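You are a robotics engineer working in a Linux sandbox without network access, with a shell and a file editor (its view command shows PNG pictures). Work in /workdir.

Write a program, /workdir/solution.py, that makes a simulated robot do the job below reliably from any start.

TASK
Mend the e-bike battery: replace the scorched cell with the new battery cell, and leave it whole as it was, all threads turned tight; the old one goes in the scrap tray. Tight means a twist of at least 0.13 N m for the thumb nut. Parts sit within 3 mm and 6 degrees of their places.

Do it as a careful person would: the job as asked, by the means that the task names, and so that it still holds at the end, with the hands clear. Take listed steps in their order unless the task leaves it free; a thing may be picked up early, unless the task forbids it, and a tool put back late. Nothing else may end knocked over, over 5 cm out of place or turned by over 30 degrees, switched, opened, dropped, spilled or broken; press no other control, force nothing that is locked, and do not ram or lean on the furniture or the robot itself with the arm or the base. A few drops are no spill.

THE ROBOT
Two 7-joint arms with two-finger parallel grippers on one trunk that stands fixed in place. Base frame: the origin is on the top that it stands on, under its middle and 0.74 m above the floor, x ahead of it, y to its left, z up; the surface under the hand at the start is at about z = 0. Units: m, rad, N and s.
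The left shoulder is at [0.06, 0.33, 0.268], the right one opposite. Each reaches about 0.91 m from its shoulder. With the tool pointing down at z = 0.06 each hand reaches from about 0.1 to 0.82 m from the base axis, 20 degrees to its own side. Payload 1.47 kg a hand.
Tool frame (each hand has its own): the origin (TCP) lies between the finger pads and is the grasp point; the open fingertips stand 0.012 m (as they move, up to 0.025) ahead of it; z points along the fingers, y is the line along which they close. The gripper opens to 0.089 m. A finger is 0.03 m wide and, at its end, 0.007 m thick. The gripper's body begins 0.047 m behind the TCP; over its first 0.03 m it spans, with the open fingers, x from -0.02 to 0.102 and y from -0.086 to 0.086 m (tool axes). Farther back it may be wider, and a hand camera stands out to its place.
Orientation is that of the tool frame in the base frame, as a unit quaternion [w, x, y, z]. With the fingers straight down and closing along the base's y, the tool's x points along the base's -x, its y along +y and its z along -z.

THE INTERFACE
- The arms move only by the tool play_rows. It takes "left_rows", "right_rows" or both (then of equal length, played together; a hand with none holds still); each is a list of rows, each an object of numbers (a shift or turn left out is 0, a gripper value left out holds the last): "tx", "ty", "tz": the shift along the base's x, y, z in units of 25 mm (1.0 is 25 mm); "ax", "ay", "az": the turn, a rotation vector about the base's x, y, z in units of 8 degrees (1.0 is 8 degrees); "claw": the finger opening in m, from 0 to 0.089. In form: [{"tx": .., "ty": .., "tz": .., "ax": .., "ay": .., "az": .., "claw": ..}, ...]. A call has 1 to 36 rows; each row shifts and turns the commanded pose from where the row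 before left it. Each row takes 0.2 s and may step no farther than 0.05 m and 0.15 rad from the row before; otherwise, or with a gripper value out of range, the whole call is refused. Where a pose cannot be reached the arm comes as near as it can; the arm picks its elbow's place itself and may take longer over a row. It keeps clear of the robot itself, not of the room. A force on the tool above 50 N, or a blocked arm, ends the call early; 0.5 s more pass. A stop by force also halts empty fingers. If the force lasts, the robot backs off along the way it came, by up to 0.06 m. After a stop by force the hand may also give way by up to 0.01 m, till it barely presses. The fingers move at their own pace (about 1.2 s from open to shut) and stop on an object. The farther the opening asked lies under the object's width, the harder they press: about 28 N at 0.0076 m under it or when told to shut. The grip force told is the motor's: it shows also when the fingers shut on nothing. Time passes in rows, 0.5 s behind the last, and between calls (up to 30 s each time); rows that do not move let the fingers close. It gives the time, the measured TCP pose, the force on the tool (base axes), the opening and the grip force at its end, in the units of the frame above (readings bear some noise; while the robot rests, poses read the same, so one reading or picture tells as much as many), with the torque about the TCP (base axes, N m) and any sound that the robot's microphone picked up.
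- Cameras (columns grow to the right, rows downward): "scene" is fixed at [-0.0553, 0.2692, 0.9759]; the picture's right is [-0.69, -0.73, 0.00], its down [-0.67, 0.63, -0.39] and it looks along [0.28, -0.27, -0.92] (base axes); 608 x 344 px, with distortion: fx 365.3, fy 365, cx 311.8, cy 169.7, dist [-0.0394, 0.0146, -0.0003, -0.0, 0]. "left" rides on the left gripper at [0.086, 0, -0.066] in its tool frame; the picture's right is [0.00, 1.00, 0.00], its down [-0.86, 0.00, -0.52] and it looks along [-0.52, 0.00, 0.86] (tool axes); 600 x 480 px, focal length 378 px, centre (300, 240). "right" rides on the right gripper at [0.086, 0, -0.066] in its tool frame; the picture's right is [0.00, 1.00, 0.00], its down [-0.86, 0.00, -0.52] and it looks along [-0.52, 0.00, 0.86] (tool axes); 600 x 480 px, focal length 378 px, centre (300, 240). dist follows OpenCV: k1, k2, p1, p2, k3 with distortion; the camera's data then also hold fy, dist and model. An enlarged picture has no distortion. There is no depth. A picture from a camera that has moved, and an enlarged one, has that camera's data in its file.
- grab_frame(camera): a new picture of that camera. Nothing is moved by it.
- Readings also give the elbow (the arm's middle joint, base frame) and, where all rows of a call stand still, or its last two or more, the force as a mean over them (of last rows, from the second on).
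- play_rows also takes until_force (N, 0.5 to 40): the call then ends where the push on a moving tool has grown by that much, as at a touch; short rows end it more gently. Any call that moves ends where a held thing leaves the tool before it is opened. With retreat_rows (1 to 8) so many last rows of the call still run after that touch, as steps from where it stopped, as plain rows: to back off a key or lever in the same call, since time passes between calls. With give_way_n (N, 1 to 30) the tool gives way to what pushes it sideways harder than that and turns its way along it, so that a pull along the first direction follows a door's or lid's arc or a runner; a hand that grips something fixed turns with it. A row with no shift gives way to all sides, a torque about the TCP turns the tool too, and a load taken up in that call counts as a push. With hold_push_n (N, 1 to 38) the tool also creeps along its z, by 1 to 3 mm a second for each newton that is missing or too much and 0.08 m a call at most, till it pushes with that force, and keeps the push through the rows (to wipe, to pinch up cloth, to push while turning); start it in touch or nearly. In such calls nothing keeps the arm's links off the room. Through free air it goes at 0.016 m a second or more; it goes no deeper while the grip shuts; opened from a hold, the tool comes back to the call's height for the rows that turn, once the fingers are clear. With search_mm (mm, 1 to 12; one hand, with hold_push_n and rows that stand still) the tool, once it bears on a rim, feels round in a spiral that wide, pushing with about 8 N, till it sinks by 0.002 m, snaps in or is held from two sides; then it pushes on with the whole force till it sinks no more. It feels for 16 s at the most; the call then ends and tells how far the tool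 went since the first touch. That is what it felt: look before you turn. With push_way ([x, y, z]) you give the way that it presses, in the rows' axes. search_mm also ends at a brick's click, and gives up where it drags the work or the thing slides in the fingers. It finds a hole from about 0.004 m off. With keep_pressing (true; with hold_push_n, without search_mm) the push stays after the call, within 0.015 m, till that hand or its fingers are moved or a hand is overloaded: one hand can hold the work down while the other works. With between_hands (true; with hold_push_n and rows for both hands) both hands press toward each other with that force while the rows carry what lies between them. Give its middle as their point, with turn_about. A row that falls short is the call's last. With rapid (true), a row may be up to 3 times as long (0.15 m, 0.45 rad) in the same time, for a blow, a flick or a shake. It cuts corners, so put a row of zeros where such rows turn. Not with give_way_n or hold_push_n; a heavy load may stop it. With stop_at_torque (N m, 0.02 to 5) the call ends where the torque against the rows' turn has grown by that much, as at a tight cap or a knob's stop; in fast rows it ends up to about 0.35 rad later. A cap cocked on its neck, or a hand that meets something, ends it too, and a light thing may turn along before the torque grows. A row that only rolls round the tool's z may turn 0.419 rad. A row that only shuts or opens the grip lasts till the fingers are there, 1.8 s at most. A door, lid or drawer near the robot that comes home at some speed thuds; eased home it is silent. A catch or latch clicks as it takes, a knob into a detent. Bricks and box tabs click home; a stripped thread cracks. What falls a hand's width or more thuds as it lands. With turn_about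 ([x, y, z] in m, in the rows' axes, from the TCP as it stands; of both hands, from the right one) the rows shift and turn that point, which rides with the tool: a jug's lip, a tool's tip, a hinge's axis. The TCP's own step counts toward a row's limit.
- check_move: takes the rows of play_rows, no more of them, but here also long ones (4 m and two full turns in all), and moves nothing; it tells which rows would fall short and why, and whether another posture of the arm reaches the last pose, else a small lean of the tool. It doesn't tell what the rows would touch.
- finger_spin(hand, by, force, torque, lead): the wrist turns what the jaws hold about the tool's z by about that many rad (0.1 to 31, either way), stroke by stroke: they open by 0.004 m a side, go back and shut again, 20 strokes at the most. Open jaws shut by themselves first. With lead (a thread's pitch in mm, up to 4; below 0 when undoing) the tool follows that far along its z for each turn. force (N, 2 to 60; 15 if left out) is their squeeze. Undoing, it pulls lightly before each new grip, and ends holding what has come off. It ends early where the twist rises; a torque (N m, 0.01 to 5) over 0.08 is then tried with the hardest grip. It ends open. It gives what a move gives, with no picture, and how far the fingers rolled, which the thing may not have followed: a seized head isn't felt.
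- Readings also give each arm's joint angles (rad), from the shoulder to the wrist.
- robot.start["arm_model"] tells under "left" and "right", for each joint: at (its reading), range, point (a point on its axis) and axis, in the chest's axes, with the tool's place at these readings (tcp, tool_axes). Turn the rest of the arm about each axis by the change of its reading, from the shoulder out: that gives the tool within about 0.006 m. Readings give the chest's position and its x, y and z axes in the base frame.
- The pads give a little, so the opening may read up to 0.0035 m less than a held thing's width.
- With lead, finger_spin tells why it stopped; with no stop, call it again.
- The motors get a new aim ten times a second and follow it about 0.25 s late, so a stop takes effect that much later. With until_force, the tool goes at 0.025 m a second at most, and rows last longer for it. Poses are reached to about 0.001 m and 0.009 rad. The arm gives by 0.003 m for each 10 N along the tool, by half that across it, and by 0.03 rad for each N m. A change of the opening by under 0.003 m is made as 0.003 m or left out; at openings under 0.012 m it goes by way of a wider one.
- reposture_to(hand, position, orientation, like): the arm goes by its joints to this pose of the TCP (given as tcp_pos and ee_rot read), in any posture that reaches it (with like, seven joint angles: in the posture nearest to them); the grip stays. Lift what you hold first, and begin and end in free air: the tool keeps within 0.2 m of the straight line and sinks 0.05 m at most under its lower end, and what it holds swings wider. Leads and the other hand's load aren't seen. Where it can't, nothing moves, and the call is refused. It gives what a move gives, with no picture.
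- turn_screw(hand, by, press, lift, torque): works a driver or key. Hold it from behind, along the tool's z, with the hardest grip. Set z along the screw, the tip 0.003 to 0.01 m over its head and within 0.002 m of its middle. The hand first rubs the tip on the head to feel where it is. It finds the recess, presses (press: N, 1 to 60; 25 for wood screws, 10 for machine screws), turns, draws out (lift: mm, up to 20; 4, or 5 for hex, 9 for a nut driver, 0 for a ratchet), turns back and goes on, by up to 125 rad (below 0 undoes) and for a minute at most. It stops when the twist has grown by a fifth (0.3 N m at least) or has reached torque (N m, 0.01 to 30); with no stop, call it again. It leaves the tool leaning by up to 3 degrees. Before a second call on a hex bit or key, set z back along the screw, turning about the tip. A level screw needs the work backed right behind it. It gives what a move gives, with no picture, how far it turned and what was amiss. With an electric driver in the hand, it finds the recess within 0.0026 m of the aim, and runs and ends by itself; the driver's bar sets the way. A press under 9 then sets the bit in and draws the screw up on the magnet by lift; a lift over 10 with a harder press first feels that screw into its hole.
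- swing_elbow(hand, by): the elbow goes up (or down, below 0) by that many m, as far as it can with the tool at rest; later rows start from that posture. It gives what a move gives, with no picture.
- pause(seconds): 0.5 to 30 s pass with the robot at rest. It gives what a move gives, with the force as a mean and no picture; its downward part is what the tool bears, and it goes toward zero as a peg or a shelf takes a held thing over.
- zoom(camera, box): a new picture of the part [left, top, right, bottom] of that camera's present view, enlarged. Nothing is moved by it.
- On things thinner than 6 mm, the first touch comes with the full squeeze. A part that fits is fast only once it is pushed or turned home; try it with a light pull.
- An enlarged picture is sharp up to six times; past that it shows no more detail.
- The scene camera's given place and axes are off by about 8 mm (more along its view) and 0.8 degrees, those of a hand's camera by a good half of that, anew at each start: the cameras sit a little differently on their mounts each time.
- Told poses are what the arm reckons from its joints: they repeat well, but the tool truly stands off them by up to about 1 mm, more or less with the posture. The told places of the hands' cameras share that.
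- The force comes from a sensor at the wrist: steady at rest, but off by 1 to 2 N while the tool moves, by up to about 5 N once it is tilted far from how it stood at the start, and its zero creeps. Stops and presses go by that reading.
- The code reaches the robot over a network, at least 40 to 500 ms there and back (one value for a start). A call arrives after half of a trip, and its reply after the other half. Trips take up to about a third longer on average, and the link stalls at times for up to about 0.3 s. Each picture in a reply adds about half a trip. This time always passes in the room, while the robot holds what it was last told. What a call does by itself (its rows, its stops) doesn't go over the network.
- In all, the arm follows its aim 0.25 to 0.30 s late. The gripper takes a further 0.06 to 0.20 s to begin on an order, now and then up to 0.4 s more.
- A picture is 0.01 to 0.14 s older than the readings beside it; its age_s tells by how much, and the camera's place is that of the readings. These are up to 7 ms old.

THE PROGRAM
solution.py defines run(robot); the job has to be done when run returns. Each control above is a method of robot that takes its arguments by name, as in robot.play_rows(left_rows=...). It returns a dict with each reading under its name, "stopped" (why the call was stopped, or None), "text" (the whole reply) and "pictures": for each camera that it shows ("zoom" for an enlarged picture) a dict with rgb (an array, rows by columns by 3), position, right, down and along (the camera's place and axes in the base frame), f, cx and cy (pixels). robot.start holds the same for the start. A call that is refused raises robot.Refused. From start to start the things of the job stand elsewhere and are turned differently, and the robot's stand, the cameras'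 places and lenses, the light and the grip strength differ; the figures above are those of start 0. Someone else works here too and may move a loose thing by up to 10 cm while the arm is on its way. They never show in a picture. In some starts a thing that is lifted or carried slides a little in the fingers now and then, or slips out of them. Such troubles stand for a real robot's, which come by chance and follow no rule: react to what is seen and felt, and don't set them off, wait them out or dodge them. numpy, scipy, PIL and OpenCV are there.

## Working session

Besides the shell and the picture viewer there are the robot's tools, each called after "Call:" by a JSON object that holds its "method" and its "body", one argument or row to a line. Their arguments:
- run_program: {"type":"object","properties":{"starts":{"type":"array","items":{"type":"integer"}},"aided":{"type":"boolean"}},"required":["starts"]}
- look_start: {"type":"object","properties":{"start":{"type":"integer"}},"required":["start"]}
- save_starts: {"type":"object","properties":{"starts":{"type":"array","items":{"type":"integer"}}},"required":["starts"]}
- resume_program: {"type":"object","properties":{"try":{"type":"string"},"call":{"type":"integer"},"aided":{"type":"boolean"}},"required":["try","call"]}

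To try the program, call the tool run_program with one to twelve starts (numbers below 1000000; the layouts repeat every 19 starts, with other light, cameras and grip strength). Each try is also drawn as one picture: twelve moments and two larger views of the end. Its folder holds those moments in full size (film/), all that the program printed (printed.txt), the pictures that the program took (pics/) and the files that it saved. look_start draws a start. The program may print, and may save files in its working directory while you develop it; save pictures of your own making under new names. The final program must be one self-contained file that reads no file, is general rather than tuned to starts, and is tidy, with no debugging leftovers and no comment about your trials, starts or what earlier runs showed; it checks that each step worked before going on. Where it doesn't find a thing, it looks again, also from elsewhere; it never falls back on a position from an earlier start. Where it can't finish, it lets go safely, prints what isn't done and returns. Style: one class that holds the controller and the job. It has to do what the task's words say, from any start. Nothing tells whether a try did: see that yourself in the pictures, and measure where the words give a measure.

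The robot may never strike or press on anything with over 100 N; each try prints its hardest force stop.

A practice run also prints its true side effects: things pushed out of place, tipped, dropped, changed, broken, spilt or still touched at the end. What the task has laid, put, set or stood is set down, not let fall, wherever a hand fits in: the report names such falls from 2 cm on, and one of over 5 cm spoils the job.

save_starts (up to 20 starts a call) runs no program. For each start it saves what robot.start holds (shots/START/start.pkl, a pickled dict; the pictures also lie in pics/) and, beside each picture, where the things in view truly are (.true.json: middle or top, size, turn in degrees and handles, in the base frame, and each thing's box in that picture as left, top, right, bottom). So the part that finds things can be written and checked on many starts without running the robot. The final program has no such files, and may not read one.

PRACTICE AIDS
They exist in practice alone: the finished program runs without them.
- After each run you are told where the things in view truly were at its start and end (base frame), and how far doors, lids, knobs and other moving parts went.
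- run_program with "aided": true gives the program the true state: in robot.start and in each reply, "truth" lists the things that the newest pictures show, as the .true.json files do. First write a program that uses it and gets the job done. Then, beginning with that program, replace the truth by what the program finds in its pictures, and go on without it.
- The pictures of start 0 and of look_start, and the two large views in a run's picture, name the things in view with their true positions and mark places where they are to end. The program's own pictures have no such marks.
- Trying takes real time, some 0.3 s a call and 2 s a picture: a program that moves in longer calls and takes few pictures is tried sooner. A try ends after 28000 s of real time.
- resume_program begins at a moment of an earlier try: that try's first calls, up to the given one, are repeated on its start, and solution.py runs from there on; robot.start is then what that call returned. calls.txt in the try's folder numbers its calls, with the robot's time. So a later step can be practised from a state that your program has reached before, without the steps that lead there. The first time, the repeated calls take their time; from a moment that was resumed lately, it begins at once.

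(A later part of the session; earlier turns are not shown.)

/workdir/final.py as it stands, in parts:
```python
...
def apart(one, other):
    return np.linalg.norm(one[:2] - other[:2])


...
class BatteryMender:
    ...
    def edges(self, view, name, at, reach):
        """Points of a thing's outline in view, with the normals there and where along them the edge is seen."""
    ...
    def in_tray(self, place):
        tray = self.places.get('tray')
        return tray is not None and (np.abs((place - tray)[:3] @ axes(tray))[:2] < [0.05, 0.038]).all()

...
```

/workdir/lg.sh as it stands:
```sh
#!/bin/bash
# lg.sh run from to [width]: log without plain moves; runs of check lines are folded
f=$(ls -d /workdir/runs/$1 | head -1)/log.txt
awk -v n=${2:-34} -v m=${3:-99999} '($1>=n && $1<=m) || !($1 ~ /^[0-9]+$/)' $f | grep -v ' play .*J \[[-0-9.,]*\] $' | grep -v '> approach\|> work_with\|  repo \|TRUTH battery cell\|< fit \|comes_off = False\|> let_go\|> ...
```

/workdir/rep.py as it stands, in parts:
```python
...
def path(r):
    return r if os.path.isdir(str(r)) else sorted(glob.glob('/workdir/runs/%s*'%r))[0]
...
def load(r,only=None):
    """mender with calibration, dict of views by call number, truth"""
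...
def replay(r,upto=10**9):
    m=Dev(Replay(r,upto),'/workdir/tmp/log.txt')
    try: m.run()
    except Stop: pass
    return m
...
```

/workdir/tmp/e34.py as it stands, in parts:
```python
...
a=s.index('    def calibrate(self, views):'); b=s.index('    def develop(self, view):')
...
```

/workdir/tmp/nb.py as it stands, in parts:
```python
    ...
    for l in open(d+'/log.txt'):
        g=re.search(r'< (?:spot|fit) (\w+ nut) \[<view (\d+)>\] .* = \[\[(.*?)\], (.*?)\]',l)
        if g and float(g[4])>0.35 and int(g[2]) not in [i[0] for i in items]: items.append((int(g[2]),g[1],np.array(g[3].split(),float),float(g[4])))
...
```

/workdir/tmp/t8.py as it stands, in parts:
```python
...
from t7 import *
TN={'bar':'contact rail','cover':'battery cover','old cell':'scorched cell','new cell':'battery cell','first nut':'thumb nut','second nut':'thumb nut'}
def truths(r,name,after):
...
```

View /workdir/tmp/a.png

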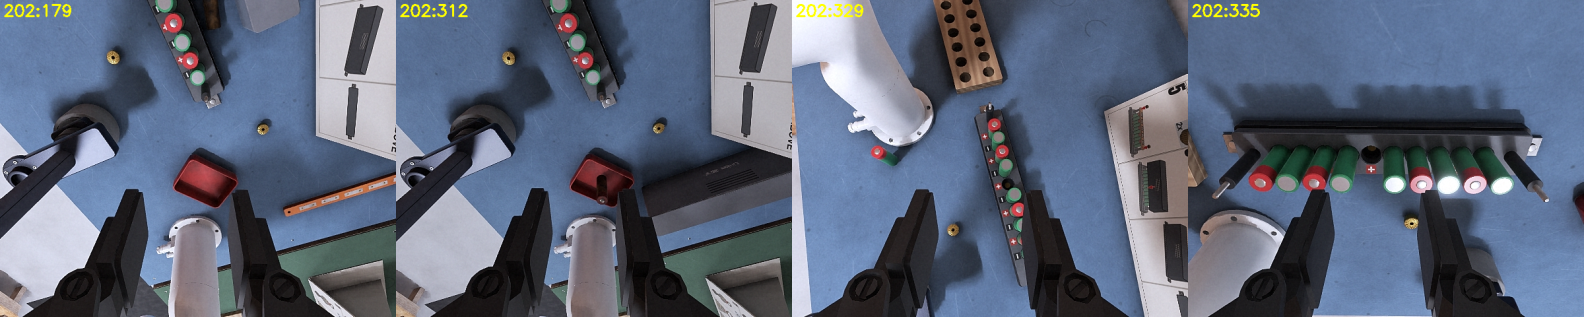

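```bash
cd /workdir && ./lg.sh 063_start213 150 310 190 | head -80; cat src/z_dev.py
```

```text
 151 348.2 TRUTH contact rail [0.226, 0.18, 0.084] -90.0 0
 152 349.5 > measure_load
 155 352.6 > put_aside
 155 352.6 > put ~
 160 358.9 < approach = [[0.13 0.0699 0.0459 -90.0436 -0.2375], [0.13 0.0699 0.0259 -90.0436 -0.2375], [0.13 0.0702 0.1059 -90.0436 -0.2375], [0.13 0.0699 0.0259 -90.0436 -0.2375]] 
 161 360.8 play 10 {'until_force': 3.0} aim [0.13 0.0699 0.0079 -90.0436 -0.2375] at [0.1303, 0.0703, 0.0334] w 0.0 g 20.6 F [0.1, -0.2, 2.6] J [1.2,0.2,0.2,2.5,-0.1,0.5,-0.1] !! stopped in 
 161 360.8 < touch_down RAISED the bar slipped out of the fingers
 161 360.8 < put RAISED the bar slipped out of the fingers
 161 360.8 < put_aside RAISED the bar slipped out of the fingers
 161 360.8 < take_off RAISED the bar slipped out of the fingers
 161 360.8 > recover
 164 363.7 < spot bar [<view 164>] [0.1303 0.0704 0.0118 -90.0001 0.1565] 0.3 = [[0.1139 0.0698 0.0043 -96.2924 0.], 0.9905] (1.6s)
 164 363.7 > take_off bar
 164 363.7 > inspect_row
 166 370.0 < approach = [[0.2749 0.1797 0.19 -180.0257 0.]] 
 167 370.0 < inspect_row = [<view 167>, ~] 
 167 370.0 > scrap_old_cell
 170 376.9 < approach = [[0.3412 -0.077 0.2 -93.0182 0.]] 
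 171 376.9 TRUTH thumb nut [0.22, -0.079, 0.007] 0.0 0
 171 376.9 < spot tray [<view 171>] [0.3412 -0.077 0.013 -93.9397 0.] 0.14 = [[0.3411 -0.0773 0.013 -94.287 0.], 0.7788] (0.7s)
 171 376.9 > fetch old cell 0
 171 376.9 > pick old cell ~ 0.042
 174 383.1 < approach = [[0.2249 0.1917 0.158 -90.0257 0.], [0.2249 0.1917 0.118 -90.0257 0.], [0.2249 0.1917 0.078 -90.0257 0.], [0.2249 0.1917 0.1 -90.0257 0.], [0.2249 0.1917 0.11 -90.025
 179 389.4 > measure_load
 184 398.4 < approach = [[0.3411 -0.0773 0.131 -108.0439 0.], [0.3411 -0.0773 0.074 -108.0439 0.], [0.3411 -0.0773 0.154 -108.0439 0.], [0.3411 -0.0773 0.074 -108.0439 0.]] 
 185 398.4 < spot tray [<view 185>] [0.3411 -0.0773 0.013 -94.287 0.] 0.14 = [[0.3413 -0.0782 0.013 -94.0798 0.], 0.5969] (0.8s)
 185 398.4 > put [[0.3411 -0.0773 0.039 -138.0439 0.], [0.3411 -0.0773 0.039 -168.0439 0.], [0.3411 -0.0773 0.039 -108.0439 0.], [0.3411 -0.0773 0.039 -198.0439 0.], [0.3411 -0.0773 0.039 -7
 187 401.6 < approach = [[0.3411 -0.0773 0.131 -108.0439 0.], [0.3411 -0.0773 0.074 -108.0439 0.], [0.3411 -0.0773 0.154 -108.0439 0.], [0.3411 -0.0773 0.074 -108.0439 0.]] 
 188 405.6 play 19 {'until_force': 3.0} aim [0.3411 -0.0773 0.056 -108.0439 0.] at [0.3411, -0.0764, 0.0741] w 0.0208 g 28.1 F [-0.2, -0.1, 0.7] J [0.8,-0.0,-0.1,2.6,0.0,0.6,-0.5] !! stopped
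 188 405.6 < touch_down [0.3411 -0.0773 0.074 -108.0439 0.] = 9.992e-05 
 193 412.3 < approach = [[0.3411 -0.0773 0.2 -93.0439 0.]] 
 194 412.3 TRUTH scorched cell [0.341, -0.076, 0.039] -108.0 0
 194 412.3 < spot tray [<view 194>] [0.3411 -0.0773 0.013 -94.287 0.] 0.14 = [[0.3411 -0.0775 0.013 -94.1198 0.], 0.7788] (0.6s)
 195 412.3 < spot old cell [<view 195>] [0.3411 -0.0765 0.0391 -108.232 0.] 0.14 = [[0.3411 -0.0767 0.0391 -180. 0.], 0.8279] 
 195 412.3 > fit_new_cell
 195 412.3 > fetch new cell 0
 195 412.3 > pick new cell ~ 0.042
 198 421.8 < approach = [[0.3802 0.36 0.1469 34.2122 -15.], [0.3887 0.3658 0.1082 34.2122 -15.], [0.3973 0.3716 0.0696 34.2122 -15.], [0.3973 0.3716 0.0776 34.2122 -15.], [0.3866 0.3644 0.12
 199 421.8 < spot new cell [<view 199>] [0.3998 0.3734 0.035 -180. 0.] 0.14 = [[0.3992 0.3716 0.035 -180. 0.], 0.9821] 
 207 432.9 > seat ~ 0.008
 210 446.5 < approach = [[0.225 0.1886 0.1796 -270.0257 -15.], [0.225 0.1886 0.0775 -270.0257 -15.]] (0.6s)
 210 446.5 > measure_load
 211 446.5 < sunk <view 211> [0.2249 0.1917 0.1431 -270.0232 -0.2655] = -0.002 
 213 454.2 play 30 {'until_force': 3.0} aim [0.225 0.1886 0.0595 -270.0257 -15.] at [0.2252, 0.1888, 0.0757] w 0.0205 g 28.1 F [-0.1, -0.8, 0.7] J [1.7,0.4,-0.4,2.1,0.5,0.4,2.4] !! stopped i
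 213 454.2 < touch_down [0.225 0.1886 0.0775 -270.0257 -15.] = -0.001777 
 215 456.9 > cell_in_seat new cell
 215 456.9 > inspect_row
 217 461.6 < approach = [[0.2749 0.1797 0.19 -180.0257 0.]] 
 218 461.6 < inspect_row = [<view 218>, ~] 
 218 461.6 < sunk <view 218> [0.225 0.1917 0.043 -90.0257 0.] = 0.001 
 218 461.6 < cell_in_seat = [[0.225 0.1917 0.042 -90.0257 0.], 1] 
 218 461.6 > put_on bar
 218 461.6 > fetch bar 0
 218 461.6 > pick bar ~ 0.045
 221 467.1 < approach = [[0.1139 0.0698 0.2275 -96.2924 0.], [0.1139 0.0698 0.1374 -96.2924 0.], [0.1139 0.0698 0.0274 -96.2924 0.], [0.1139 0.0698 0.0494 -96.2924 0.], [0.1139 0.0698 0.0494
 222 467.1 TRUTH contact rail [0.113, 0.07, 0.005] -96.0 0
 222 467.1 < spot bar [<view 222>] [0.1139 0.0698 0.0043 -96.2924 0.] 0.14 = [[0.114 0.0702 0.0043 -96.2734 0.], 0.9895] (1.0s)
 230 479.1 > seat [[[0.226 0.1798 0.1414 -89.9436 0.2902], [0.226 0.1798 0.1064 -89.9436 0.2902]]] 0.003
 232 481.9 play 16 aim [0.226 0.1798 0.1414 -89.9436 0.2902] at [0.1435, 0.0991, 0.1457] w 0.0 g 22.4 F [0.2, -0.2, 0.0] J [1.6,0.0,-0.2,2.3,0.0,0.8,-0.1] !! heard: thud | stopped in row 9: 
 232 481.9 < approach RAISED the bar slipped out of the fingers
 232 481.9 < seat RAISED the bar slipped out of the fingers
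 232 481.9 < put_on RAISED the bar slipped out of the fingers
 232 481.9 > recover
 235 484.4 < spot bar [<view 235>] [0.1435 0.0991 0.1225 -94.782 0.] 0.3 = [[0.0902 0.0908 0.0043 -95.6233 0.], 0.5522] (3.2s)
 237 491.3 < approach = [[0.17 0.08 0.36 -105.0184 45.]] 
 238 491.3 < spot bar [<view 238>] [0.1435 0.0991 0.1225 -94.782 0.] 0.3 = [[0.0905 0.0877 0.0043 -95.5152 0.], 0.5976] (3.0s)
 238 491.3 > put_on bar
 238 491.3 > fetch bar 0
 238 491.3 > pick bar ~ 0.045
 241 499.0 < approach = [[0.0905 0.0877 0.2275 -95.5152 0.], [0.0905 0.0877 0.1374 -95.5152 0.], [0.0905 0.0877 0.0274 -95.5152 0.], [0.0905 0.0877 0.0494 -95.5152 0.], [0.0905 0.0877 0.0494
 242 499.0 < spot bar [<view 242>] [0.0905 0.0877 0.0043 -95.5152 0.] 0.14 = [[0.0906 0.0888 0.0043 -95.6588 0.], 0.5326] (1.3s)
 250 510.7 > seat [[[0.226 0.1798 0.1414 -89.9436 0.2902], [0.226 0.1798 0.1064 -89.9436 0.2902]]] 0.003
 252 514.5 < approach = [[0.226 0.1798 0.1414 -89.9436 0.2902], [0.226 0.1798 0.1064 -89.9436 0.2902]] 
 252 514.5 > measure_load
 253 514.5 < measure_load RAISED the bar sits askew in the hand
 253 514.5 < seat RAISED the bar sits askew in the hand
 253 514.5 < put_on RAISED the bar sits askew in the hand
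 253 514.5 > recover
 253 514.5 > put_aside
 253 514.5 > put ~


# ======== development only ========
import pickle, sys, time, traceback
np.set_printoptions(precision=4, suppress=True, linewidth=220)


INJECT = 0.0
LIMIT = 750


class Recorder:
    def __init__(self, robot, out):
        self._r, self._o, self.start, self.Refused = robot, out, robot.start, robot.Refused
        pickle.dump(robot.start, out); out.flush()

    def __getattr__(self, name):
        def f(**a):
            try:
                r = getattr(self._r, name)(**a)
            except self._r.Refused as e:
                pickle.dump((name, a, str(e)), self._o); self._o.flush(); raise
            pickle.dump((name, a, dict(r)), self._o); self._o.flush()
            return r
        return f


def short(v):
    if isinstance(v, np.ndarray): return np.array2string(v, precision=4, suppress_small=True, separator=' ', max_line_width=999).replace('  ', ' ')
    if isinstance(v, dict) and 'rgb' in v: return '<view %s>' % v.get('n')
    if isinstance(v, list) and len(v) > 2 and isinstance(v[0], dict): return '<%d views>' % len(v)
    if isinstance(v, (list, tuple)): return '[' + ', '.join(short(x) for x in v[:6]) + (', ..]' if len(v) > 6 else ']')
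    if isinstance(v, (float, np.floating)): return '%.4g' % v
    if callable(v) or hasattr(v, '__next__'): return '~'
    return str(v)[:200]


class Dev(BatteryMender):
    depth, calls, pics, truth = 0, 0, 0, {}

    def __init__(self, robot, log='log.txt'):
        self.log = open(log, 'w'); self.t0 = time.time(); self.drops = 0
        self.dice = np.random.default_rng(int(robot.start['pictures']['scene']['rgb'].sum()) if 'scene' in robot.start.get('pictures', {}) else 0)
        super().__init__(robot)

    def say(self, *a):
        print('%4d %6.1f ' % (self.calls, self.reading['time_s']) + ' ' * self.depth + ' '.join(map(str, a)), file=self.log, flush=True)

    def call(self, control, **a):
        self.calls += 1
        if self.calls > LIMIT: raise MemoryError('too many calls')
        r = super().call(control, **a)
        if control == 'check_move':
            if 'every row' not in r['text']: self.say('check:', r['text'][:230].replace('\n', ' '))
        elif control != 'grab_frame':
            h = self.hand; extra = [l for l in r['text'].split('\n') if l and not l.startswith(('left_', 'right_', 'chest', 'head', 'time_s', 'stops so', 'right joints', 'left joints'))]
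            self.say(control[:4], len(a.get(h + '_rows', ())), {k: v for k, v in a.items() if k not in (h + '_rows', 'hand', 'orientation')} or '', 'aim', short(self.aim), 'at', r[h + '_tcp_pos'], 'w', r[h + '_grip_width'], 'g', r[h + '_grip_force'], 'F', r[h + '_force'], 'J', str(np.round(r[h + '_joint angles'], 1).tolist()).replace(' ', ''), '!! ' + ' | '.join(extra)[:260] if extra else '')
        elif r.get('truth'):
            for t in r['truth']:
                if 'centre' in t and self.truth.get(t['name']) != (t['centre'], t.get('yaw'), t.get('tilt')):
                    self.truth[t['name']] = (t['centre'], t.get('yaw'), t.get('tilt'))
                    if not self.held: self.say('TRUTH', t['name'], *self.truth[t['name']])
        return r

    step, skip = -1, 0

    def dump(self):
        keys = 'heights places seats strokes lost fallen spent battery site lens_error table_tone hand aim aim_axes held calls step'.split()
        with open('states.pkl' if self.log.name == 'log.txt' else '/dev/null', 'ab') as f: pickle.dump({k: getattr(self, k) for k in keys}, f)

    def attempt(self, step, *a):
        if a: return super().attempt(step, *a)
        self.step += 1
        if self.step < self.skip: return None
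        self.dump(); past = []

        def once():
            try: step()
            except RuntimeError as e:
                past.append(str(e))
                if len(past) > 2 and len(set(past[-3:])) == 1 and 'slipped' not in past[-1]: raise TimeoutError(past[-1])
                raise
            except Exception:
                traceback.print_exc(file=self.log); raise
        try: return super().attempt(once)
        except TimeoutError as e: return e

    def move(self, *path, **k):
        if INJECT and self.held and not k and len(path) > 4 and self.dice.random() < INJECT and self.drops < 4:
            self.drops += 1
            rows = self.rows(path, self.pace(), TURN); n = int(self.dice.integers(0, len(rows) - 2))
            self.say('INJECT', self.held['name'], n, 'of', len(rows))
            rows = rows[:n + 2]; rows[n] = dict(rows[n], claw=min(self.held['width'] + 0.01, WIDE))
            for first in range(0, len(rows), 36): self.call('play_rows', **{self.hand + '_rows': rows[first:first + 36]})
            self.call('play_rows', **{self.hand + '_rows': [{'claw': 0.0}]}); self.follow(trail=self.along([self.aim, *(g for g in path if isinstance(g, np.ndarray))], .05, 20)); self.check_load()
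            raise RuntimeError('injected, but still held')
        return super().move(*path, **k)

    def grab(self):
        v = super().grab(); v['n'] = self.calls; return v


def traced(name, brief=False):
    def f(self, *a, **k):
        if name in ('recover', 'seat', 'put_aside'): self.dump()
        if not brief: self.say('>', name, *map(short, a), *('%s=%s' % (x, short(y)) for x, y in k.items()))
        self.depth += 1; t = time.process_time()
        try:
            r = getattr(BatteryMender, name)(self, *a, **k)
        except RuntimeError as e:
            self.depth -= 1; self.say('<', name, 'RAISED', e); raise
        self.depth -= 1
        if brief or r is not None: self.say('<', name, *(map(short, a) if brief else ()), '=', short(r), '(%.1fs)' % (time.process_time() - t) if time.process_time() - t > 0.5 else '')
        return r
    setattr(Dev, name, f)


for _n in 'survey find pick put seat unscrew screw_on take_off put_on scrap_old_cell fit_new_cell work_with recover let_go approach inspect_row measure_load fetch find_old_cell cell_in_seat put_aside tip_over turn_over give_up drag_clear shift_cover'.split():
    if hasattr(BatteryMender, _n): traced(_n)
for _n in 'fit spot touch_down comes_off sunk sag'.split():
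    traced(_n, True)


def run(robot):
    m = Dev(Recorder(robot, open('rec.pkl', 'wb')))
    try:
        m.run()
    except Exception:
        traceback.print_exc(file=m.log); print('CRASH', traceback.format_exc()[-100:])
    m.say('END real %.0f s' % (time.time() - m.t0), 'lens', short(m.lens_error['right'])); m.log.flush()
```

```bash
cd /workdir && grep -h "< fit bar" runs/06[13]*/log.txt runs/059*/log.txt | sed 's/  */ /g' | grep -v "views>" | awk '{print $NF}' | tr -d ']' | head -0; for d in runs/063* runs/059*; do grep -A1 "> measure_load" $d/log.txt | grep "< fit bar" | sed 's/.*, //; s/\].*//' | tr '\n' ' '; done; echo; cat > tmp/q1.py <<'E'
import sys,re,glob; sys.path.insert(0,'/workdir')
from rep import *
for d in sys.argv[1:]:
    L=[l for l in open(d+'/log.txt') if re.search(r'< spot (old|new) cell \[<view',l) and 'None' not in l]
    tray=[l for l in open(d+'/log.txt') if '< spot tray' in l and 'None' not in l]
    ns={int(n) for l in L for n in re.findall(r'view (\d+)',l)}
    m,V=load(d,ns)
    def res(l):
        s=l.split(' = ')[1]; a=[float(x) for x in re.findall(r'-?\d+\.?\d*(?:e-?\d+)?',s)[:6]]; return np.array(a[:5]),a[5]
    m.places['tray']=res(tray[-1])[0]
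    for l in L:
        name=re.search(r'spot (\w+ cell)',l)[1]; vs=[V[int(n)] for n in re.findall(r'view (\d+)',l)]; at,sh=res(l)
        cnt=[len(m.edges(v,name,at,4)[0]) for v in vs]
        tr=vs[-1]['truth'].get('scorched cell' if name=='old cell' else 'battery cell')
        print(d[-12:],name,vs[-1]['n'],at.round(3).tolist(),sh,cnt,'TRAY' if m.in_tray(at) else '', None if not tr or name!='old cell' else round(apart(at,np.array(tr['centre'])),3))
E
python tmp/q1.py runs/063_start{202,229,233,327,245}
```

```text
0.9843 0.9625 0.9288 0.9304 0.9491 1 0.3943 0.3949 0.3822 0.8397 0.8415 0.9774 0.9735 0.973 0.9766 0.869 0.8645 0.9856 0.9764 0.9465 0.972 0.9863 0.9864 0.9427 0.9392 
063_start202 old cell 176 [0.13, -0.234, 0.01, -43.264, -90.0] 0.2941 [34]  0.363
063_start202 old cell 179 [0.228, 0.094, 0.113, -180.0, 0.0] 0.7325 [112]  None
063_start202 old cell 190 [0.278, 0.097, 0.01, -104.989, -90.0] 0.6071 [112]  None
063_start202 old cell 240 [0.278, 0.096, 0.01, -104.472, -90.0] 0.8214 [112]  None
063_start202 old cell 264 [0.392, 0.18, 0.01, 45.799, -90.0] 0.8214 [112]  0.002
063_start202 old cell 268 [0.393, 0.18, 0.01, 45.263, -90.0] 0.8125 [112]  0.002
063_start202 old cell 298 [0.258, 0.04, 0.088, -0.368, -90.0] 0.7578 [37]  0.252
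063_start202 old cell 309 [0.302, 0.1, 0.01, -55.612, -90.0] 0.2679 [112]  None
063_start202 old cell 312 [0.228, 0.094, 0.113, 0.0, 0.0] 0.7682 [112]  None
063_start202 old cell 326 [0.229, 0.095, 0.113, 0.0, 0.0] 0.2456 [45]  None
063_start202 old cell 329 [0.222, 0.094, 0.113, 0.0, 0.0] 0.8629 [77]  None
063_start202 old cell 335 [0.159, 0.209, 0.01, 177.883, -90.0] 0.6429 [42]  None
063_start202 old cell 349 [0.159, 0.207, 0.035, 177.883, 0.0] 0.01786 [112]  None
063_start202 old cell 354 [0.224, 0.213, 0.088, 269.976, -90.0] 0.4825 [112]  None
063_start202 old cell 364 [0.23, 0.072, 0.088, 269.886, -90.0] 0.42 [0, 112]  None
063_start202 old cell 367 [0.23, 0.21, 0.088, 269.621, -90.0] 0.4721 [96, 0]  None
063_start202 old cell 370 [0.146, -0.192, 0.039, 180.0, 0.0] 0.779 [78, 0] TRAY None
063_start229 old cell 187 [0.147, -0.183, 0.04, -180.0, 0.0] 0.8411 [76] TRAY 0.002
063_start229 new cell 191 [0.414, 0.311, 0.035, -180.0, 0.0] 0.9821 [112]  None
063_start229 new cell 204 [0.39, 0.158, 0.019, -248.532, -90.0] 0.8932 [112]  None
063_start229 new cell 209 [0.39, 0.156, 0.019, -248.614, -90.0] 0.9021 [112]  None
063_start229 new cell 224 [0.34, -0.23, 0.01, -194.76, -90.0] 0.9821 [112]  None
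063_start229 new cell 233 [0.34, -0.23, 0.01, -194.577, -90.0] 0.9196 [112]  None
063_start229 new cell 246 [0.4, -0.245, 0.01, -225.228, -90.0] 0.9821 [112]  None
063_start229 new cell 251 [0.4, -0.245, 0.01, -225.997, -90.0] 0.875 [112]  None
063_start229 new cell 266 [0.341, -0.228, 0.01, -195.041, -90.0] 0.9196 [112]  None
063_start229 new cell 270 [0.34, -0.228, 0.01, -194.762, -90.0] 0.9286 [112]  None
063_start229 new cell 283 [0.364, -0.288, 0.01, -283.334, -90.0] 0.8125 [112]  None
063_start229 new cell 288 [0.364, -0.287, 0.01, -282.33, -90.0] 0.875 [112]  None
063_start229 new cell 303 [0.4, -0.229, 0.01, -209.279, -90.0] 0.9107 [112]  None
063_start229 new cell 308 [0.4, -0.229, 0.01, -209.409, -90.0] 0.8929 [112]  None
063_start229 new cell 323 [0.341, -0.229, 0.01, -194.981, -90.0] 0.9107 [112]  None
063_start229 new cell 330 [0.34, -0.23, 0.01, -375.163, -90.0] 0.8839 [112]  None
063_start229 new cell 334 [0.341, -0.23, 0.01, -375.188, -90.0] 0.9732 [112]  None
063_start229 new cell 349 [0.339, -0.229, 0.01, -194.956, -90.0] 0.9107 [112]  None
063_start229 new cell 355 [0.339, -0.229, 0.01, -194.226, -90.0] 0.9196 [112]  None
063_start229 new cell 369 [0.339, -0.231, 0.035, -180.0, 0.0] 0.7768 [112]  None
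063_start229 new cell 378 [0.34, -0.231, 0.035, -180.0, 0.0] 0.9732 [112]  None
063_start233 old cell 175 [0.192, -0.008, 0.01, -86.962, -90.0] 0.7857 [112]  0.002
063_start233 old cell 185 [0.192, -0.008, 0.01, -87.603, -90.0] 0.8426 [108]  0.001
063_start233 old cell 191 [0.192, -0.008, 0.01, -87.668, -90.0] 0.8426 [108]  0.001
063_start233 old cell 197 [0.192, -0.007, 0.01, -88.044, -90.0] 0.8241 [108]  0.001
063_start233 old cell 203 [0.192, -0.008, 0.01, -87.505, -90.0] 0.8981 [108]  0.001
063_start233 old cell 209 [0.192, -0.008, 0.01, -87.63, -90.0] 0.8519 [108]  0.001
063_start233 old cell 227 [0.192, -0.008, 0.01, -87.27, -90.0] 0.8426 [108]  0.001
063_start233 old cell 233 [0.192, -0.007, 0.01, -87.611, -90.0] 0.8889 [108]  0.001
063_start233 old cell 239 [0.192, -0.007, 0.01, -88.077, -90.0] 0.8426 [108]  0.001
063_start233 old cell 245 [0.192, -0.007, 0.01, -87.728, -90.0] 0.8056 [108]  0.001
063_start233 old cell 261 [0.573, -0.172, 0.01, -72.032, -90.0] 0.5648 [108]  0.003
063_start233 old cell 265 [0.571, -0.173, 0.01, -73.896, -90.0] 0.75 [112]  0.003
063_start233 old cell 289 [0.298, -0.145, 0.039, -141.469, 0.0] 0.5779 [76] TRAY 0.003
063_start233 new cell 293 [0.367, 0.052, 0.035, -180.0, 0.0] 0.8929 [112]  None
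063_start327 old cell 194 [0.343, -0.079, 0.039, -180.0, 0.0] 0.7662 [78] TRAY 0.001
063_start327 new cell 198 [0.399, 0.372, 0.035, -180.0, 0.0] 0.9821 [112]  None
063_start327 new cell 211 [0.368, 0.233, 0.01, -90.996, -90.0] 0.98 [100]  None
063_start327 new cell 217 [0.367, 0.234, 0.01, -91.052, -90.0] 1.0 [112]  None
063_start327 new cell 231 [0.359, 0.227, 0.01, -91.352, -90.0] 0.9643 [112]  None
063_start327 new cell 237 [0.36, 0.226, 0.01, -91.207, -90.0] 0.9911 [112]  None
063_start327 new cell 254 [0.61, -0.22, 0.01, -120.333, -90.0] 0.9732 [112]  None
063_start327 new cell 259 [0.61, -0.22, 0.01, -120.042, -90.0] 0.8929 [112]  None
063_start327 new cell 275 [0.32, 0.07, 0.01, -90.262, -90.0] 0.8661 [112]  None
063_start327 new cell 279 [0.32, 0.07, 0.01, -90.322, -90.0] 0.8661 [112]  None
063_start327 new cell 293 [0.322, 0.048, 0.035, -74.88, 0.0] 0.7143 [112]  None
063_start327 new cell 297 [0.322, 0.049, 0.035, 0.0, 0.0] 0.9464 [112]  None
063_start245 old cell 177 [0.168, -0.068, 0.035, -180.0, 0.0] 0.6696 [112]  0.008
063_start245 old cell 181 [0.166, -0.07, 0.035, -180.0, 0.0] 0.6786 [112]  0.011
063_start245 old cell 206 [0.164, -0.232, 0.04, -180.0, 0.0] 0.8411 [76] TRAY 0.001
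063_start245 new cell 210 [0.187, 0.028, 0.035, -180.0, 0.0] 0.6607 [112]  None
```

```bash
cd /workdir && awk '$1>=183 && $1<=258' runs/063_start233/log.txt | grep "fit \|approach =\|RAISED\|> pick\|check" | sed 's/  */ /g' | cut -c1-190 | head -50; ./lg.sh 063_start229 200 372 150 | grep -v "touch_down\|until_force\|check" | head -90
```

```text
 184 388.1 < approach = [[ 0.2262 -0.0063 0.1037 -176.9624 -15. ], [ 0.2158 -0.0068 0.0651 -176.9624 -15. ], [ 0.2055 -0.0074 0.0264 -176.9624 -15. ], [ 0.2055 -0.0074 0.0344 -176.9624 -15. 
 185 388.1 < fit old cell [<view 185>] [0.1965 0.0039 0.035 0. 0. ] = [[0.17 0.0051 0.035 0. 0. ], 0] 
 185 388.1 < fit old cell [<view 185>] [ 0.1965 -0.0281 0.035 0. 0. ] = [[ 0.1902 -0.0336 0.035 0. 0. ], 0.08929] 
 185 388.1 < fit old cell [<view 185>] [ 0.1925 -0.0081 0.035 -86.9624 0. ] = [[ 0.1866 -0.0073 0.035 -86.9624 0. ], 0.07143] 
 185 388.1 < fit old cell [<view 185>] [ 0.1925 -0.0081 0.0105 -86.9624 -90. ] = [[ 0.1917 -0.0077 0.0105 -87.6028 -90. ], 0.8426] 
 188 390.1 < fit old cell [<view 188>] [ 0.1917 -0.0077 0.0105 -87.6028 -90. ] = [[ 0.1909 -0.0075 0.0105 -91.1224 -90. ], 0.6339] 
 190 392.6 < approach = [[ 0.2254 -0.0063 0.1037 -177.6028 -15. ], [ 0.215 -0.0067 0.0651 -177.6028 -15. ], [ 0.2047 -0.0071 0.0264 -177.6028 -15. ], [ 0.2047 -0.0071 0.0344 -177.6028 -15. ]
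 191 392.6 < fit old cell [<view 191>] [0.1957 0.0043 0.035 0. 0. ] = [[0.1868 0.0025 0.035 0. 0. ], 0.08036] 
 191 392.6 < fit old cell [<view 191>] [ 0.1917 -0.0077 0.035 -87.6028 0. ] = [[ 0.1866 -0.0085 0.035 -87.6028 0. ], 0.0625] 
 191 392.6 < fit old cell [<view 191>] [ 0.1917 -0.0077 0.0105 -88. -90. ] = [[ 0.1918 -0.0075 0.0105 -87.6681 -90. ], 0.8426] 
 191 392.6 < fit old cell [<view 191>] [ 0.1917 -0.0077 0.0105 -87.6028 -90. ] = [[ 0.1918 -0.0075 0.0105 -87.6681 -90. ], 0.8426] 
 194 394.5 < fit old cell [<view 194>] [ 0.1918 -0.0075 0.0105 -87.6681 -90. ] = [[ 0.1909 -0.0081 0.0105 -90.7583 -90. ], 0.5982] 
 196 396.9 < approach = [[ 0.2254 -0.0061 0.1037 -177.6681 -15. ], [ 0.2151 -0.0065 0.0651 -177.6681 -15. ], [ 0.2047 -0.0069 0.0264 -177.6681 -15. ], [ 0.2047 -0.0069 0.0344 -177.6681 -15. 
 197 396.9 < fit old cell [<view 197>] [0.1958 0.0085 0.035 0. 0. ] = [[0.1862 0.011 0.035 0. 0. ], 0.08036] 
 197 396.9 < fit old cell [<view 197>] [ 0.1918 -0.0075 0.035 -87.6681 0. ] = [[ 0.1866 -0.0073 0.035 -87.6681 0. ], 0.08036] 
 197 396.9 < fit old cell [<view 197>] [ 0.1918 -0.0075 0.0105 -88. -90. ] = [[ 0.1917 -0.0073 0.0105 -88.0438 -90. ], 0.8241] 
 197 396.9 < fit old cell [<view 197>] [ 0.1918 -0.0075 0.0105 -87.6681 -90. ] = [[ 0.1917 -0.0073 0.0105 -88.0438 -90. ], 0.8241] 
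 200 398.9 < fit old cell [<view 200>] [ 0.1917 -0.0073 0.0105 -88.0438 -90. ] = [[ 0.1911 -0.0081 0.0105 -91.3408 -90. ], 0.625] 
 202 401.4 < approach = [[ 0.2254 -0.0062 0.1037 -178.0438 -15. ], [ 0.2151 -0.0065 0.0651 -178.0438 -15. ], [ 0.2047 -0.0069 0.0264 -178.0438 -15. ], [ 0.2047 -0.0069 0.0344 -178.0438 -15. 
 203 401.4 < fit old cell [<view 203>] [0.1957 0.0047 0.035 0. 0. ] = [[0.187 0.0041 0.035 0. 0. ], 0.08036] 
 203 401.4 < fit old cell [<view 203>] [ 0.1917 -0.0073 0.035 -88.0438 0. ] = [[ 0.1866 -0.007 0.035 -88.0438 0. ], 0.07143] 
 203 401.4 < fit old cell [<view 203>] [ 0.1917 -0.0073 0.0105 -88. -90. ] = [[ 0.1919 -0.0076 0.0105 -87.5046 -90. ], 0.8981] 
 203 401.4 < fit old cell [<view 203>] [ 0.1917 -0.0073 0.0105 -88.0438 -90. ] = [[ 0.1919 -0.0076 0.0105 -87.5046 -90. ], 0.8981] 
 206 403.5 < fit old cell [<view 206>] [ 0.1919 -0.0076 0.0105 -87.5046 -90. ] = [[ 0.191 -0.0078 0.0105 -90.4723 -90. ], 0.6518] 
 208 406.0 < approach = [[ 0.2255 -0.0061 0.1037 -177.5046 -15. ], [ 0.2152 -0.0066 0.0651 -177.5046 -15. ], [ 0.2048 -0.007 0.0264 -177.5046 -15. ], [ 0.2048 -0.007 0.0344 -177.5046 -15. ],
 209 406.0 < fit old cell [<view 209>] [ 0.1959 0.0044 0.035 -0. 0. ] = [[ 0.1867 0.0053 0.035 -0. 0. ], 0.08036] 
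 209 406.0 < fit old cell [<view 209>] [ 0.1919 -0.0076 0.035 -87.5046 0. ] = [[ 0.1865 -0.0071 0.035 -87.5046 0. ], 0.07143] 
 209 406.0 < fit old cell [<view 209>] [ 0.1919 -0.0036 0.0105 -80. -90. ] = [[ 0.1916 -0.0075 0.0105 -87.6302 -90. ], 0.8519] 
 209 406.0 < fit old cell [<view 209>] [ 0.1919 -0.0076 0.0105 -87.5046 -90. ] = [[ 0.1916 -0.0075 0.0105 -87.6299 -90. ], 0.8519] 
 212 408.0 < fit old cell [<view 212>] [ 0.1916 -0.0075 0.0105 -87.6302 -90. ] = [[ 0.1909 -0.0077 0.0105 -90.6424 -90. ], 0.6429] 
 212 408.0 < pick RAISED the old cell does not stay in sight
 212 408.0 < fetch RAISED the old cell does not stay in sight
 212 408.0 < scrap_old_cell RAISED the old cell does not stay in sight
 216 415.8 < approach = [[ 0.38 -0.33 0.36 -180. 0. ]] 
 220 422.6 < approach = [[ 0.2954 -0.1441 0.2 -141.7006 0. ]] 
 221 422.6 < fit tray [<view 221>] [ 0.2914 -0.1481 0.013 -92. 0. ] = [[ 0.2951 -0.1439 0.013 -89.7887 0. ], 0.854] 
 221 422.6 < fit tray [<view 221>] [ 0.2994 -0.1121 0.013 -96. 0. ] = [[ 0.2952 -0.1228 0.013 -89.9052 0. ], 0.1842] 
 221 422.6 < fit tray [<view 221>] [ 0.2994 -0.1841 0.013 -84. 0. ] = [[ 0.2951 -0.1828 0.013 -90.2481 0. ], 0.02632] 
 221 422.6 < fit tray [<view 221>] [ 0.2954 -0.1441 0.013 -89.7463 0. ] = [[ 0.2951 -0.1439 0.013 -89.7908 0. ], 0.854] 
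 221 422.6 < fit tray [<view 221>] [ 0.2951 -0.1439 0.013 -89.7887 0. ] = [[ 0.2951 -0.1439 0.013 -89.7908 0. ], 0.854] 
 221 422.6 < fit tray [<view 221>] [ 0.2953 -0.1448 0.013 -89.9052 0. ] = [[ 0.2951 -0.1439 0.013 -89.7908 0. ], 0.854] 
 221 422.6 < fit tray [<view 221>] [ 0.2953 -0.1461 0.013 -90.2481 0. ] = [[ 0.2951 -0.1439 0.013 -89.7908 0. ], 0.854] 
 221 422.6 > pick old cell ~ 0.032
 222 425.4 > pick old cell ~ 0.032
 223 426.4 > pick old cell ~ 0.089
 226 431.1 < approach = [[ 0.2253 -0.0061 0.1037 -177.6302 -15. ], [ 0.2149 -0.0065 0.0651 -177.6302 -15. ], [ 0.2046 -0.007 0.0264 -177.6302 -15. ], [ 0.2046 -0.007 0.0344 -177.6302 -15. ],
 227 431.1 < fit old cell [<view 227>] [0.1956 0.0045 0.035 0. 0. ] = [[0.1867 0.003 0.035 0. 0. ], 0.08036] 
 227 431.1 < fit old cell [<view 227>] [ 0.1916 -0.0075 0.035 -87.6302 0. ] = [[ 0.1869 -0.0074 0.035 -87.6302 0. ], 0.07143] 
 227 431.1 < fit old cell [<view 227>] [ 0.1916 -0.0075 0.0105 -88. -90. ] = [[ 0.1918 -0.0077 0.0105 -87.2697 -90. ], 0.8426] 
 227 431.1 < fit old cell [<view 227>] [ 0.1916 -0.0075 0.0105 -87.6302 -90. ] = [[ 0.1918 -0.0077 0.0105 -87.2697 -90. ], 0.8426] 
 201 402.0 play 22 aim [0.2756 0.0385 0.1796 -270.1486 -15.] at [0.367, 0.1392, 0.1101] w 0.0 g 22.8 F [-0.5, 0.1, -0.4] J [0.8,0.4,0.1,2.0,0.3,0.7,1.
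 201 402.0 < approach RAISED the new cell slipped out of the fingers
 201 402.0 < seat RAISED the new cell slipped out of the fingers
 201 402.0 < fit_new_cell RAISED the new cell slipped out of the fingers
 201 402.0 > recover
 204 404.4 < spot new cell [<view 204>] [0.366 0.1421 0.0755 -250.2681 0.1206] 0.3 = [[0.3904 0.1576 0.019 -248.5321 -90.], 0.8932] (2.3s)
 204 404.4 > fit_new_cell
 204 404.4 > fetch new cell 0
 204 404.4 > pick new cell ~ 0.032
 205 408.0 < pick = False 
 205 408.0 > pick new cell ~ 0.032
 208 411.1 < approach = [[0.3977 0.139 0.1185 -248.5321 0.], [0.3977 0.139 0.0785 -248.5321 0.], [0.3977 0.139 0.0385 -248.5321 0.], [0.3977 0.139 0.0
 209 411.1 TRUTH contact rail [0.388, 0.021, 0.005] -90.0 0
 209 411.1 < spot new cell [<view 209>] [0.3904 0.1576 0.019 -248.5321 -90.] 0.14 = [[0.3903 0.1564 0.019 -248.6138 -90.], 0.9021] 
 217 420.0 > put_aside
 217 420.0 > put ~
 217 420.0 < put = False (3.0s)
 217 420.0 > put ~
 220 430.3 < approach = [[0.3593 -0.2352 0.067 -195.1486 0.], [0.3593 -0.2352 0.03 -195.1486 0.], [0.3593 -0.2352 0.11 -195.1486 0.], [0.3593 -0.2352 
 224 435.3 TRUTH contact rail [0.389, 0.021, 0.005] -90.0 0
 224 435.3 < spot new cell [<view 224>] [0.3407 -0.2297 0.0103 -195.174 -90.] 0.14 = [[0.3402 -0.23 0.0105 -194.7599 -90.], 0.9821] (0.5s)
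 224 435.3 > fetch new cell 0
 224 435.3 > pick new cell ~ 0.032
 232 448.7 < approach = [[0.4142 -0.2495 0.0899 -14.7599 45.], [0.3869 -0.2423 0.0616 -14.7599 45.], [0.3595 -0.2351 0.0333 -14.7599 45.], [0.3595 -0.
 233 448.7 < spot new cell [<view 233>] [0.3402 -0.23 0.0105 -194.7599 -90.] 0.14 = [[0.3403 -0.2295 0.0105 -194.577 -90.], 0.9196] (0.5s)
 241 457.3 > put_aside
 241 457.3 > put ~
 243 460.8 play 36 aim [0.362 -0.236 0.092 -195.1486 -45.] at [0.4004, -0.2505, 0.0942] w 0.0 g 20.8 F [-0.7, -0.2, 0.2] J [0.5,-0.0,-0.4,2.5,0.4,0.9,
 243 460.8 < approach RAISED the new cell slipped out of the fingers
 243 460.8 < put RAISED the new cell slipped out of the fingers
 243 460.8 < put_aside RAISED the new cell slipped out of the fingers
 243 460.8 < fit_new_cell RAISED the new cell slipped out of the fingers
 243 460.8 > recover
 246 463.6 < spot new cell [<view 246>] [0.3954 -0.2419 0.0656 -59.6603 67.8629] 0.3 = [[0.4 -0.2454 0.0105 -225.2282 -90.], 0.9821] (0.8s)
 246 463.6 > fit_new_cell
 246 463.6 > fetch new cell 0
 246 463.6 > pick new cell ~ 0.032
 247 465.6 < pick = False 
 247 465.6 > pick new cell ~ 0.032
 250 472.9 < approach = [[0.3859 -0.2312 0.11 -225.2282 0.], [0.3859 -0.2312 0.07 -225.2282 0.], [0.3859 -0.2312 0.03 -225.2282 0.], [0.3859 -0.2312 0
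 251 472.9 < spot new cell [<view 251>] [0.4 -0.2454 0.0105 -225.2282 -90.] 0.14 = [[0.4 -0.2452 0.0105 -225.9968 -90.], 0.875] (0.5s)
 259 482.0 > put_aside
 259 482.0 > put ~
 259 482.0 < put = False (2.7s)
 259 482.0 > put ~
 262 488.1 < approach = [[0.3207 -0.2248 0.067 -195.1486 0.], [0.3207 -0.2248 0.03 -195.1486 0.], [0.3207 -0.2248 0.11 -195.1486 0.], [0.3207 -0.2248 
 266 493.3 < spot new cell [<view 266>] [0.3404 -0.23 0.0105 -195.5147 -90.] 0.14 = [[0.3407 -0.228 0.0105 -195.0407 -90.], 0.9196] (0.6s)
 266 493.3 > fetch new cell 0
 266 493.3 > pick new cell ~ 0.032
 269 502.3 < approach = [[0.4146 -0.2479 0.0899 -15.0407 45.], [0.3873 -0.2406 0.0616 -15.0407 45.], [0.36 -0.2332 0.0333 -15.0407 45.], [0.36 -0.2332
 270 502.3 < spot new cell [<view 270>] [0.3407 -0.228 0.0105 -195.0407 -90.] 0.14 = [[0.3404 -0.2281 0.0105 -194.7621 -90.], 0.9286] (0.6s)
 278 511.1 > put_aside
 278 511.1 > put ~
 280 516.3 play 36 aim [0.362 -0.236 0.092 -195.1486 -45.] at [0.3694, -0.2351, 0.0961] w 0.0 g 20.5 F [0.1, 0.3, 0.3] J [0.4,-0.2,-0.0,2.7,-0.1,0.7,-
 280 516.3 < approach RAISED the new cell slipped out of the fingers
 280 516.3 < put RAISED the new cell slipped out of the fingers
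 280 516.3 < put_aside RAISED the new cell slipped out of the fingers
 280 516.3 < fit_new_cell RAISED the new cell slipped out of the fingers
 280 516.3 > recover
 283 518.8 < spot new cell [<view 283>] [0.3674 -0.2393 0.0661 -115.9204 39.8852] 0.3 = [[0.3638 -0.2879 0.0105 -283.334 -90.], 0.8125] (4.1s)
 283 518.8 > fit_new_cell
 283 518.8 > fetch new cell 0
 283 518.8 > pick new cell ~ 0.032
 284 524.4 < pick = False 
 284 524.4 > pick new cell ~ 0.032
 287 527.2 < approach = [[0.3684 -0.2685 0.11 -103.334 0.], [0.3684 -0.2685 0.07 -103.334 0.], [0.3684 -0.2685 0.03 -103.334 0.], [0.3684 -0.2685 0.05
 288 527.2 < spot new cell [<view 288>] [0.3638 -0.2879 0.0105 -283.334 -90.] 0.14 = [[0.3642 -0.2868 0.0105 -282.3301 -90.], 0.875] (0.5s)
 296 536.1 > put_aside
 296 536.1 > put ~
 299 542.7 < approach = [[0.4173 -0.24 0.067 -210.1486 0.], [0.4173 -0.24 0.03 -210.1486 0.], [0.4173 -0.24 0.11 -210.1486 0.], [0.4173 -0.24 0.03 -21
 303 547.8 < spot new cell [<view 303>] [0.4004 -0.2289 0.0097 -210.0181 90.] 0.14 = [[0.3998 -0.2292 0.0105 -209.2789 -90.], 0.9107] (0.5s)
 303 547.8 > fetch new cell 0
 303 547.8 > pick new cell ~ 0.032
 304 549.4 < pick = False 
 304 549.4 > pick new cell ~ 0.032
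 307 552.0 < approach = [[0.4172 -0.239 0.11 -209.2789 0.], [0.4172 -0.239 0.07 -209.2789 0.], [0.4172 -0.239 0.03 -209.2789 0.], [0.4172 -0.239 0.052
 308 552.0 < spot new cell [<view 308>] [0.3998 -0.2292 0.0105 -209.2789 -90.] 0.14 = [[0.3998 -0.2292 0.0105 -209.409 -90.], 0.8929] (0.6s)
 316 561.0 > put_aside
 316 561.0 > put ~
 316 561.0 < put = False (3.3s)
 316 561.0 > put ~
 319 567.0 < approach = [[0.3593 -0.2352 0.067 -195.1486 0.], [0.3593 -0.2352 0.03 -195.1486 0.], [0.3593 -0.2352 0.11 -195.1486 0.], [0.3593 -0.2352 
 323 572.1 < spot new cell [<view 323>] [0.3404 -0.2296 0.0109 -194.9319 -90.] 0.14 = [[0.3406 -0.2294 0.0105 -194.9809 -90.], 0.9107] (0.6s)
 323 572.1 > fetch new cell 0
 323 572.1 > pick new cell ~ 0.032
 329 583.3 < approach = [[0.4146 -0.2492 0.0899 -14.9809 45.], [0.3872 -0.2419 0.0616 -14.9809 45.], [0.3599 -0.2346 0.0333 -14.9809 45.], [0.3599 -0.
 330 583.3 < spot new cell [<view 330>] [0.3406 -0.2294 0.0105 -194.9809 -90.] 0.14 = [[0.3405 -0.2297 0.0105 -375.1626 -90.], 0.8839] 
 330 583.3 < pick = False (0.8s)
 330 583.3 > pick new cell ~ 0.032
 333 588.0 < approach = [[0.3212 -0.2245 0.11 -15.1626 0.], [0.3212 -0.2245 0.07 -15.1626 0.], [0.3212 -0.2245 0.03 -15.1626 0.], [0.3212 -0.2245 0.05
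```

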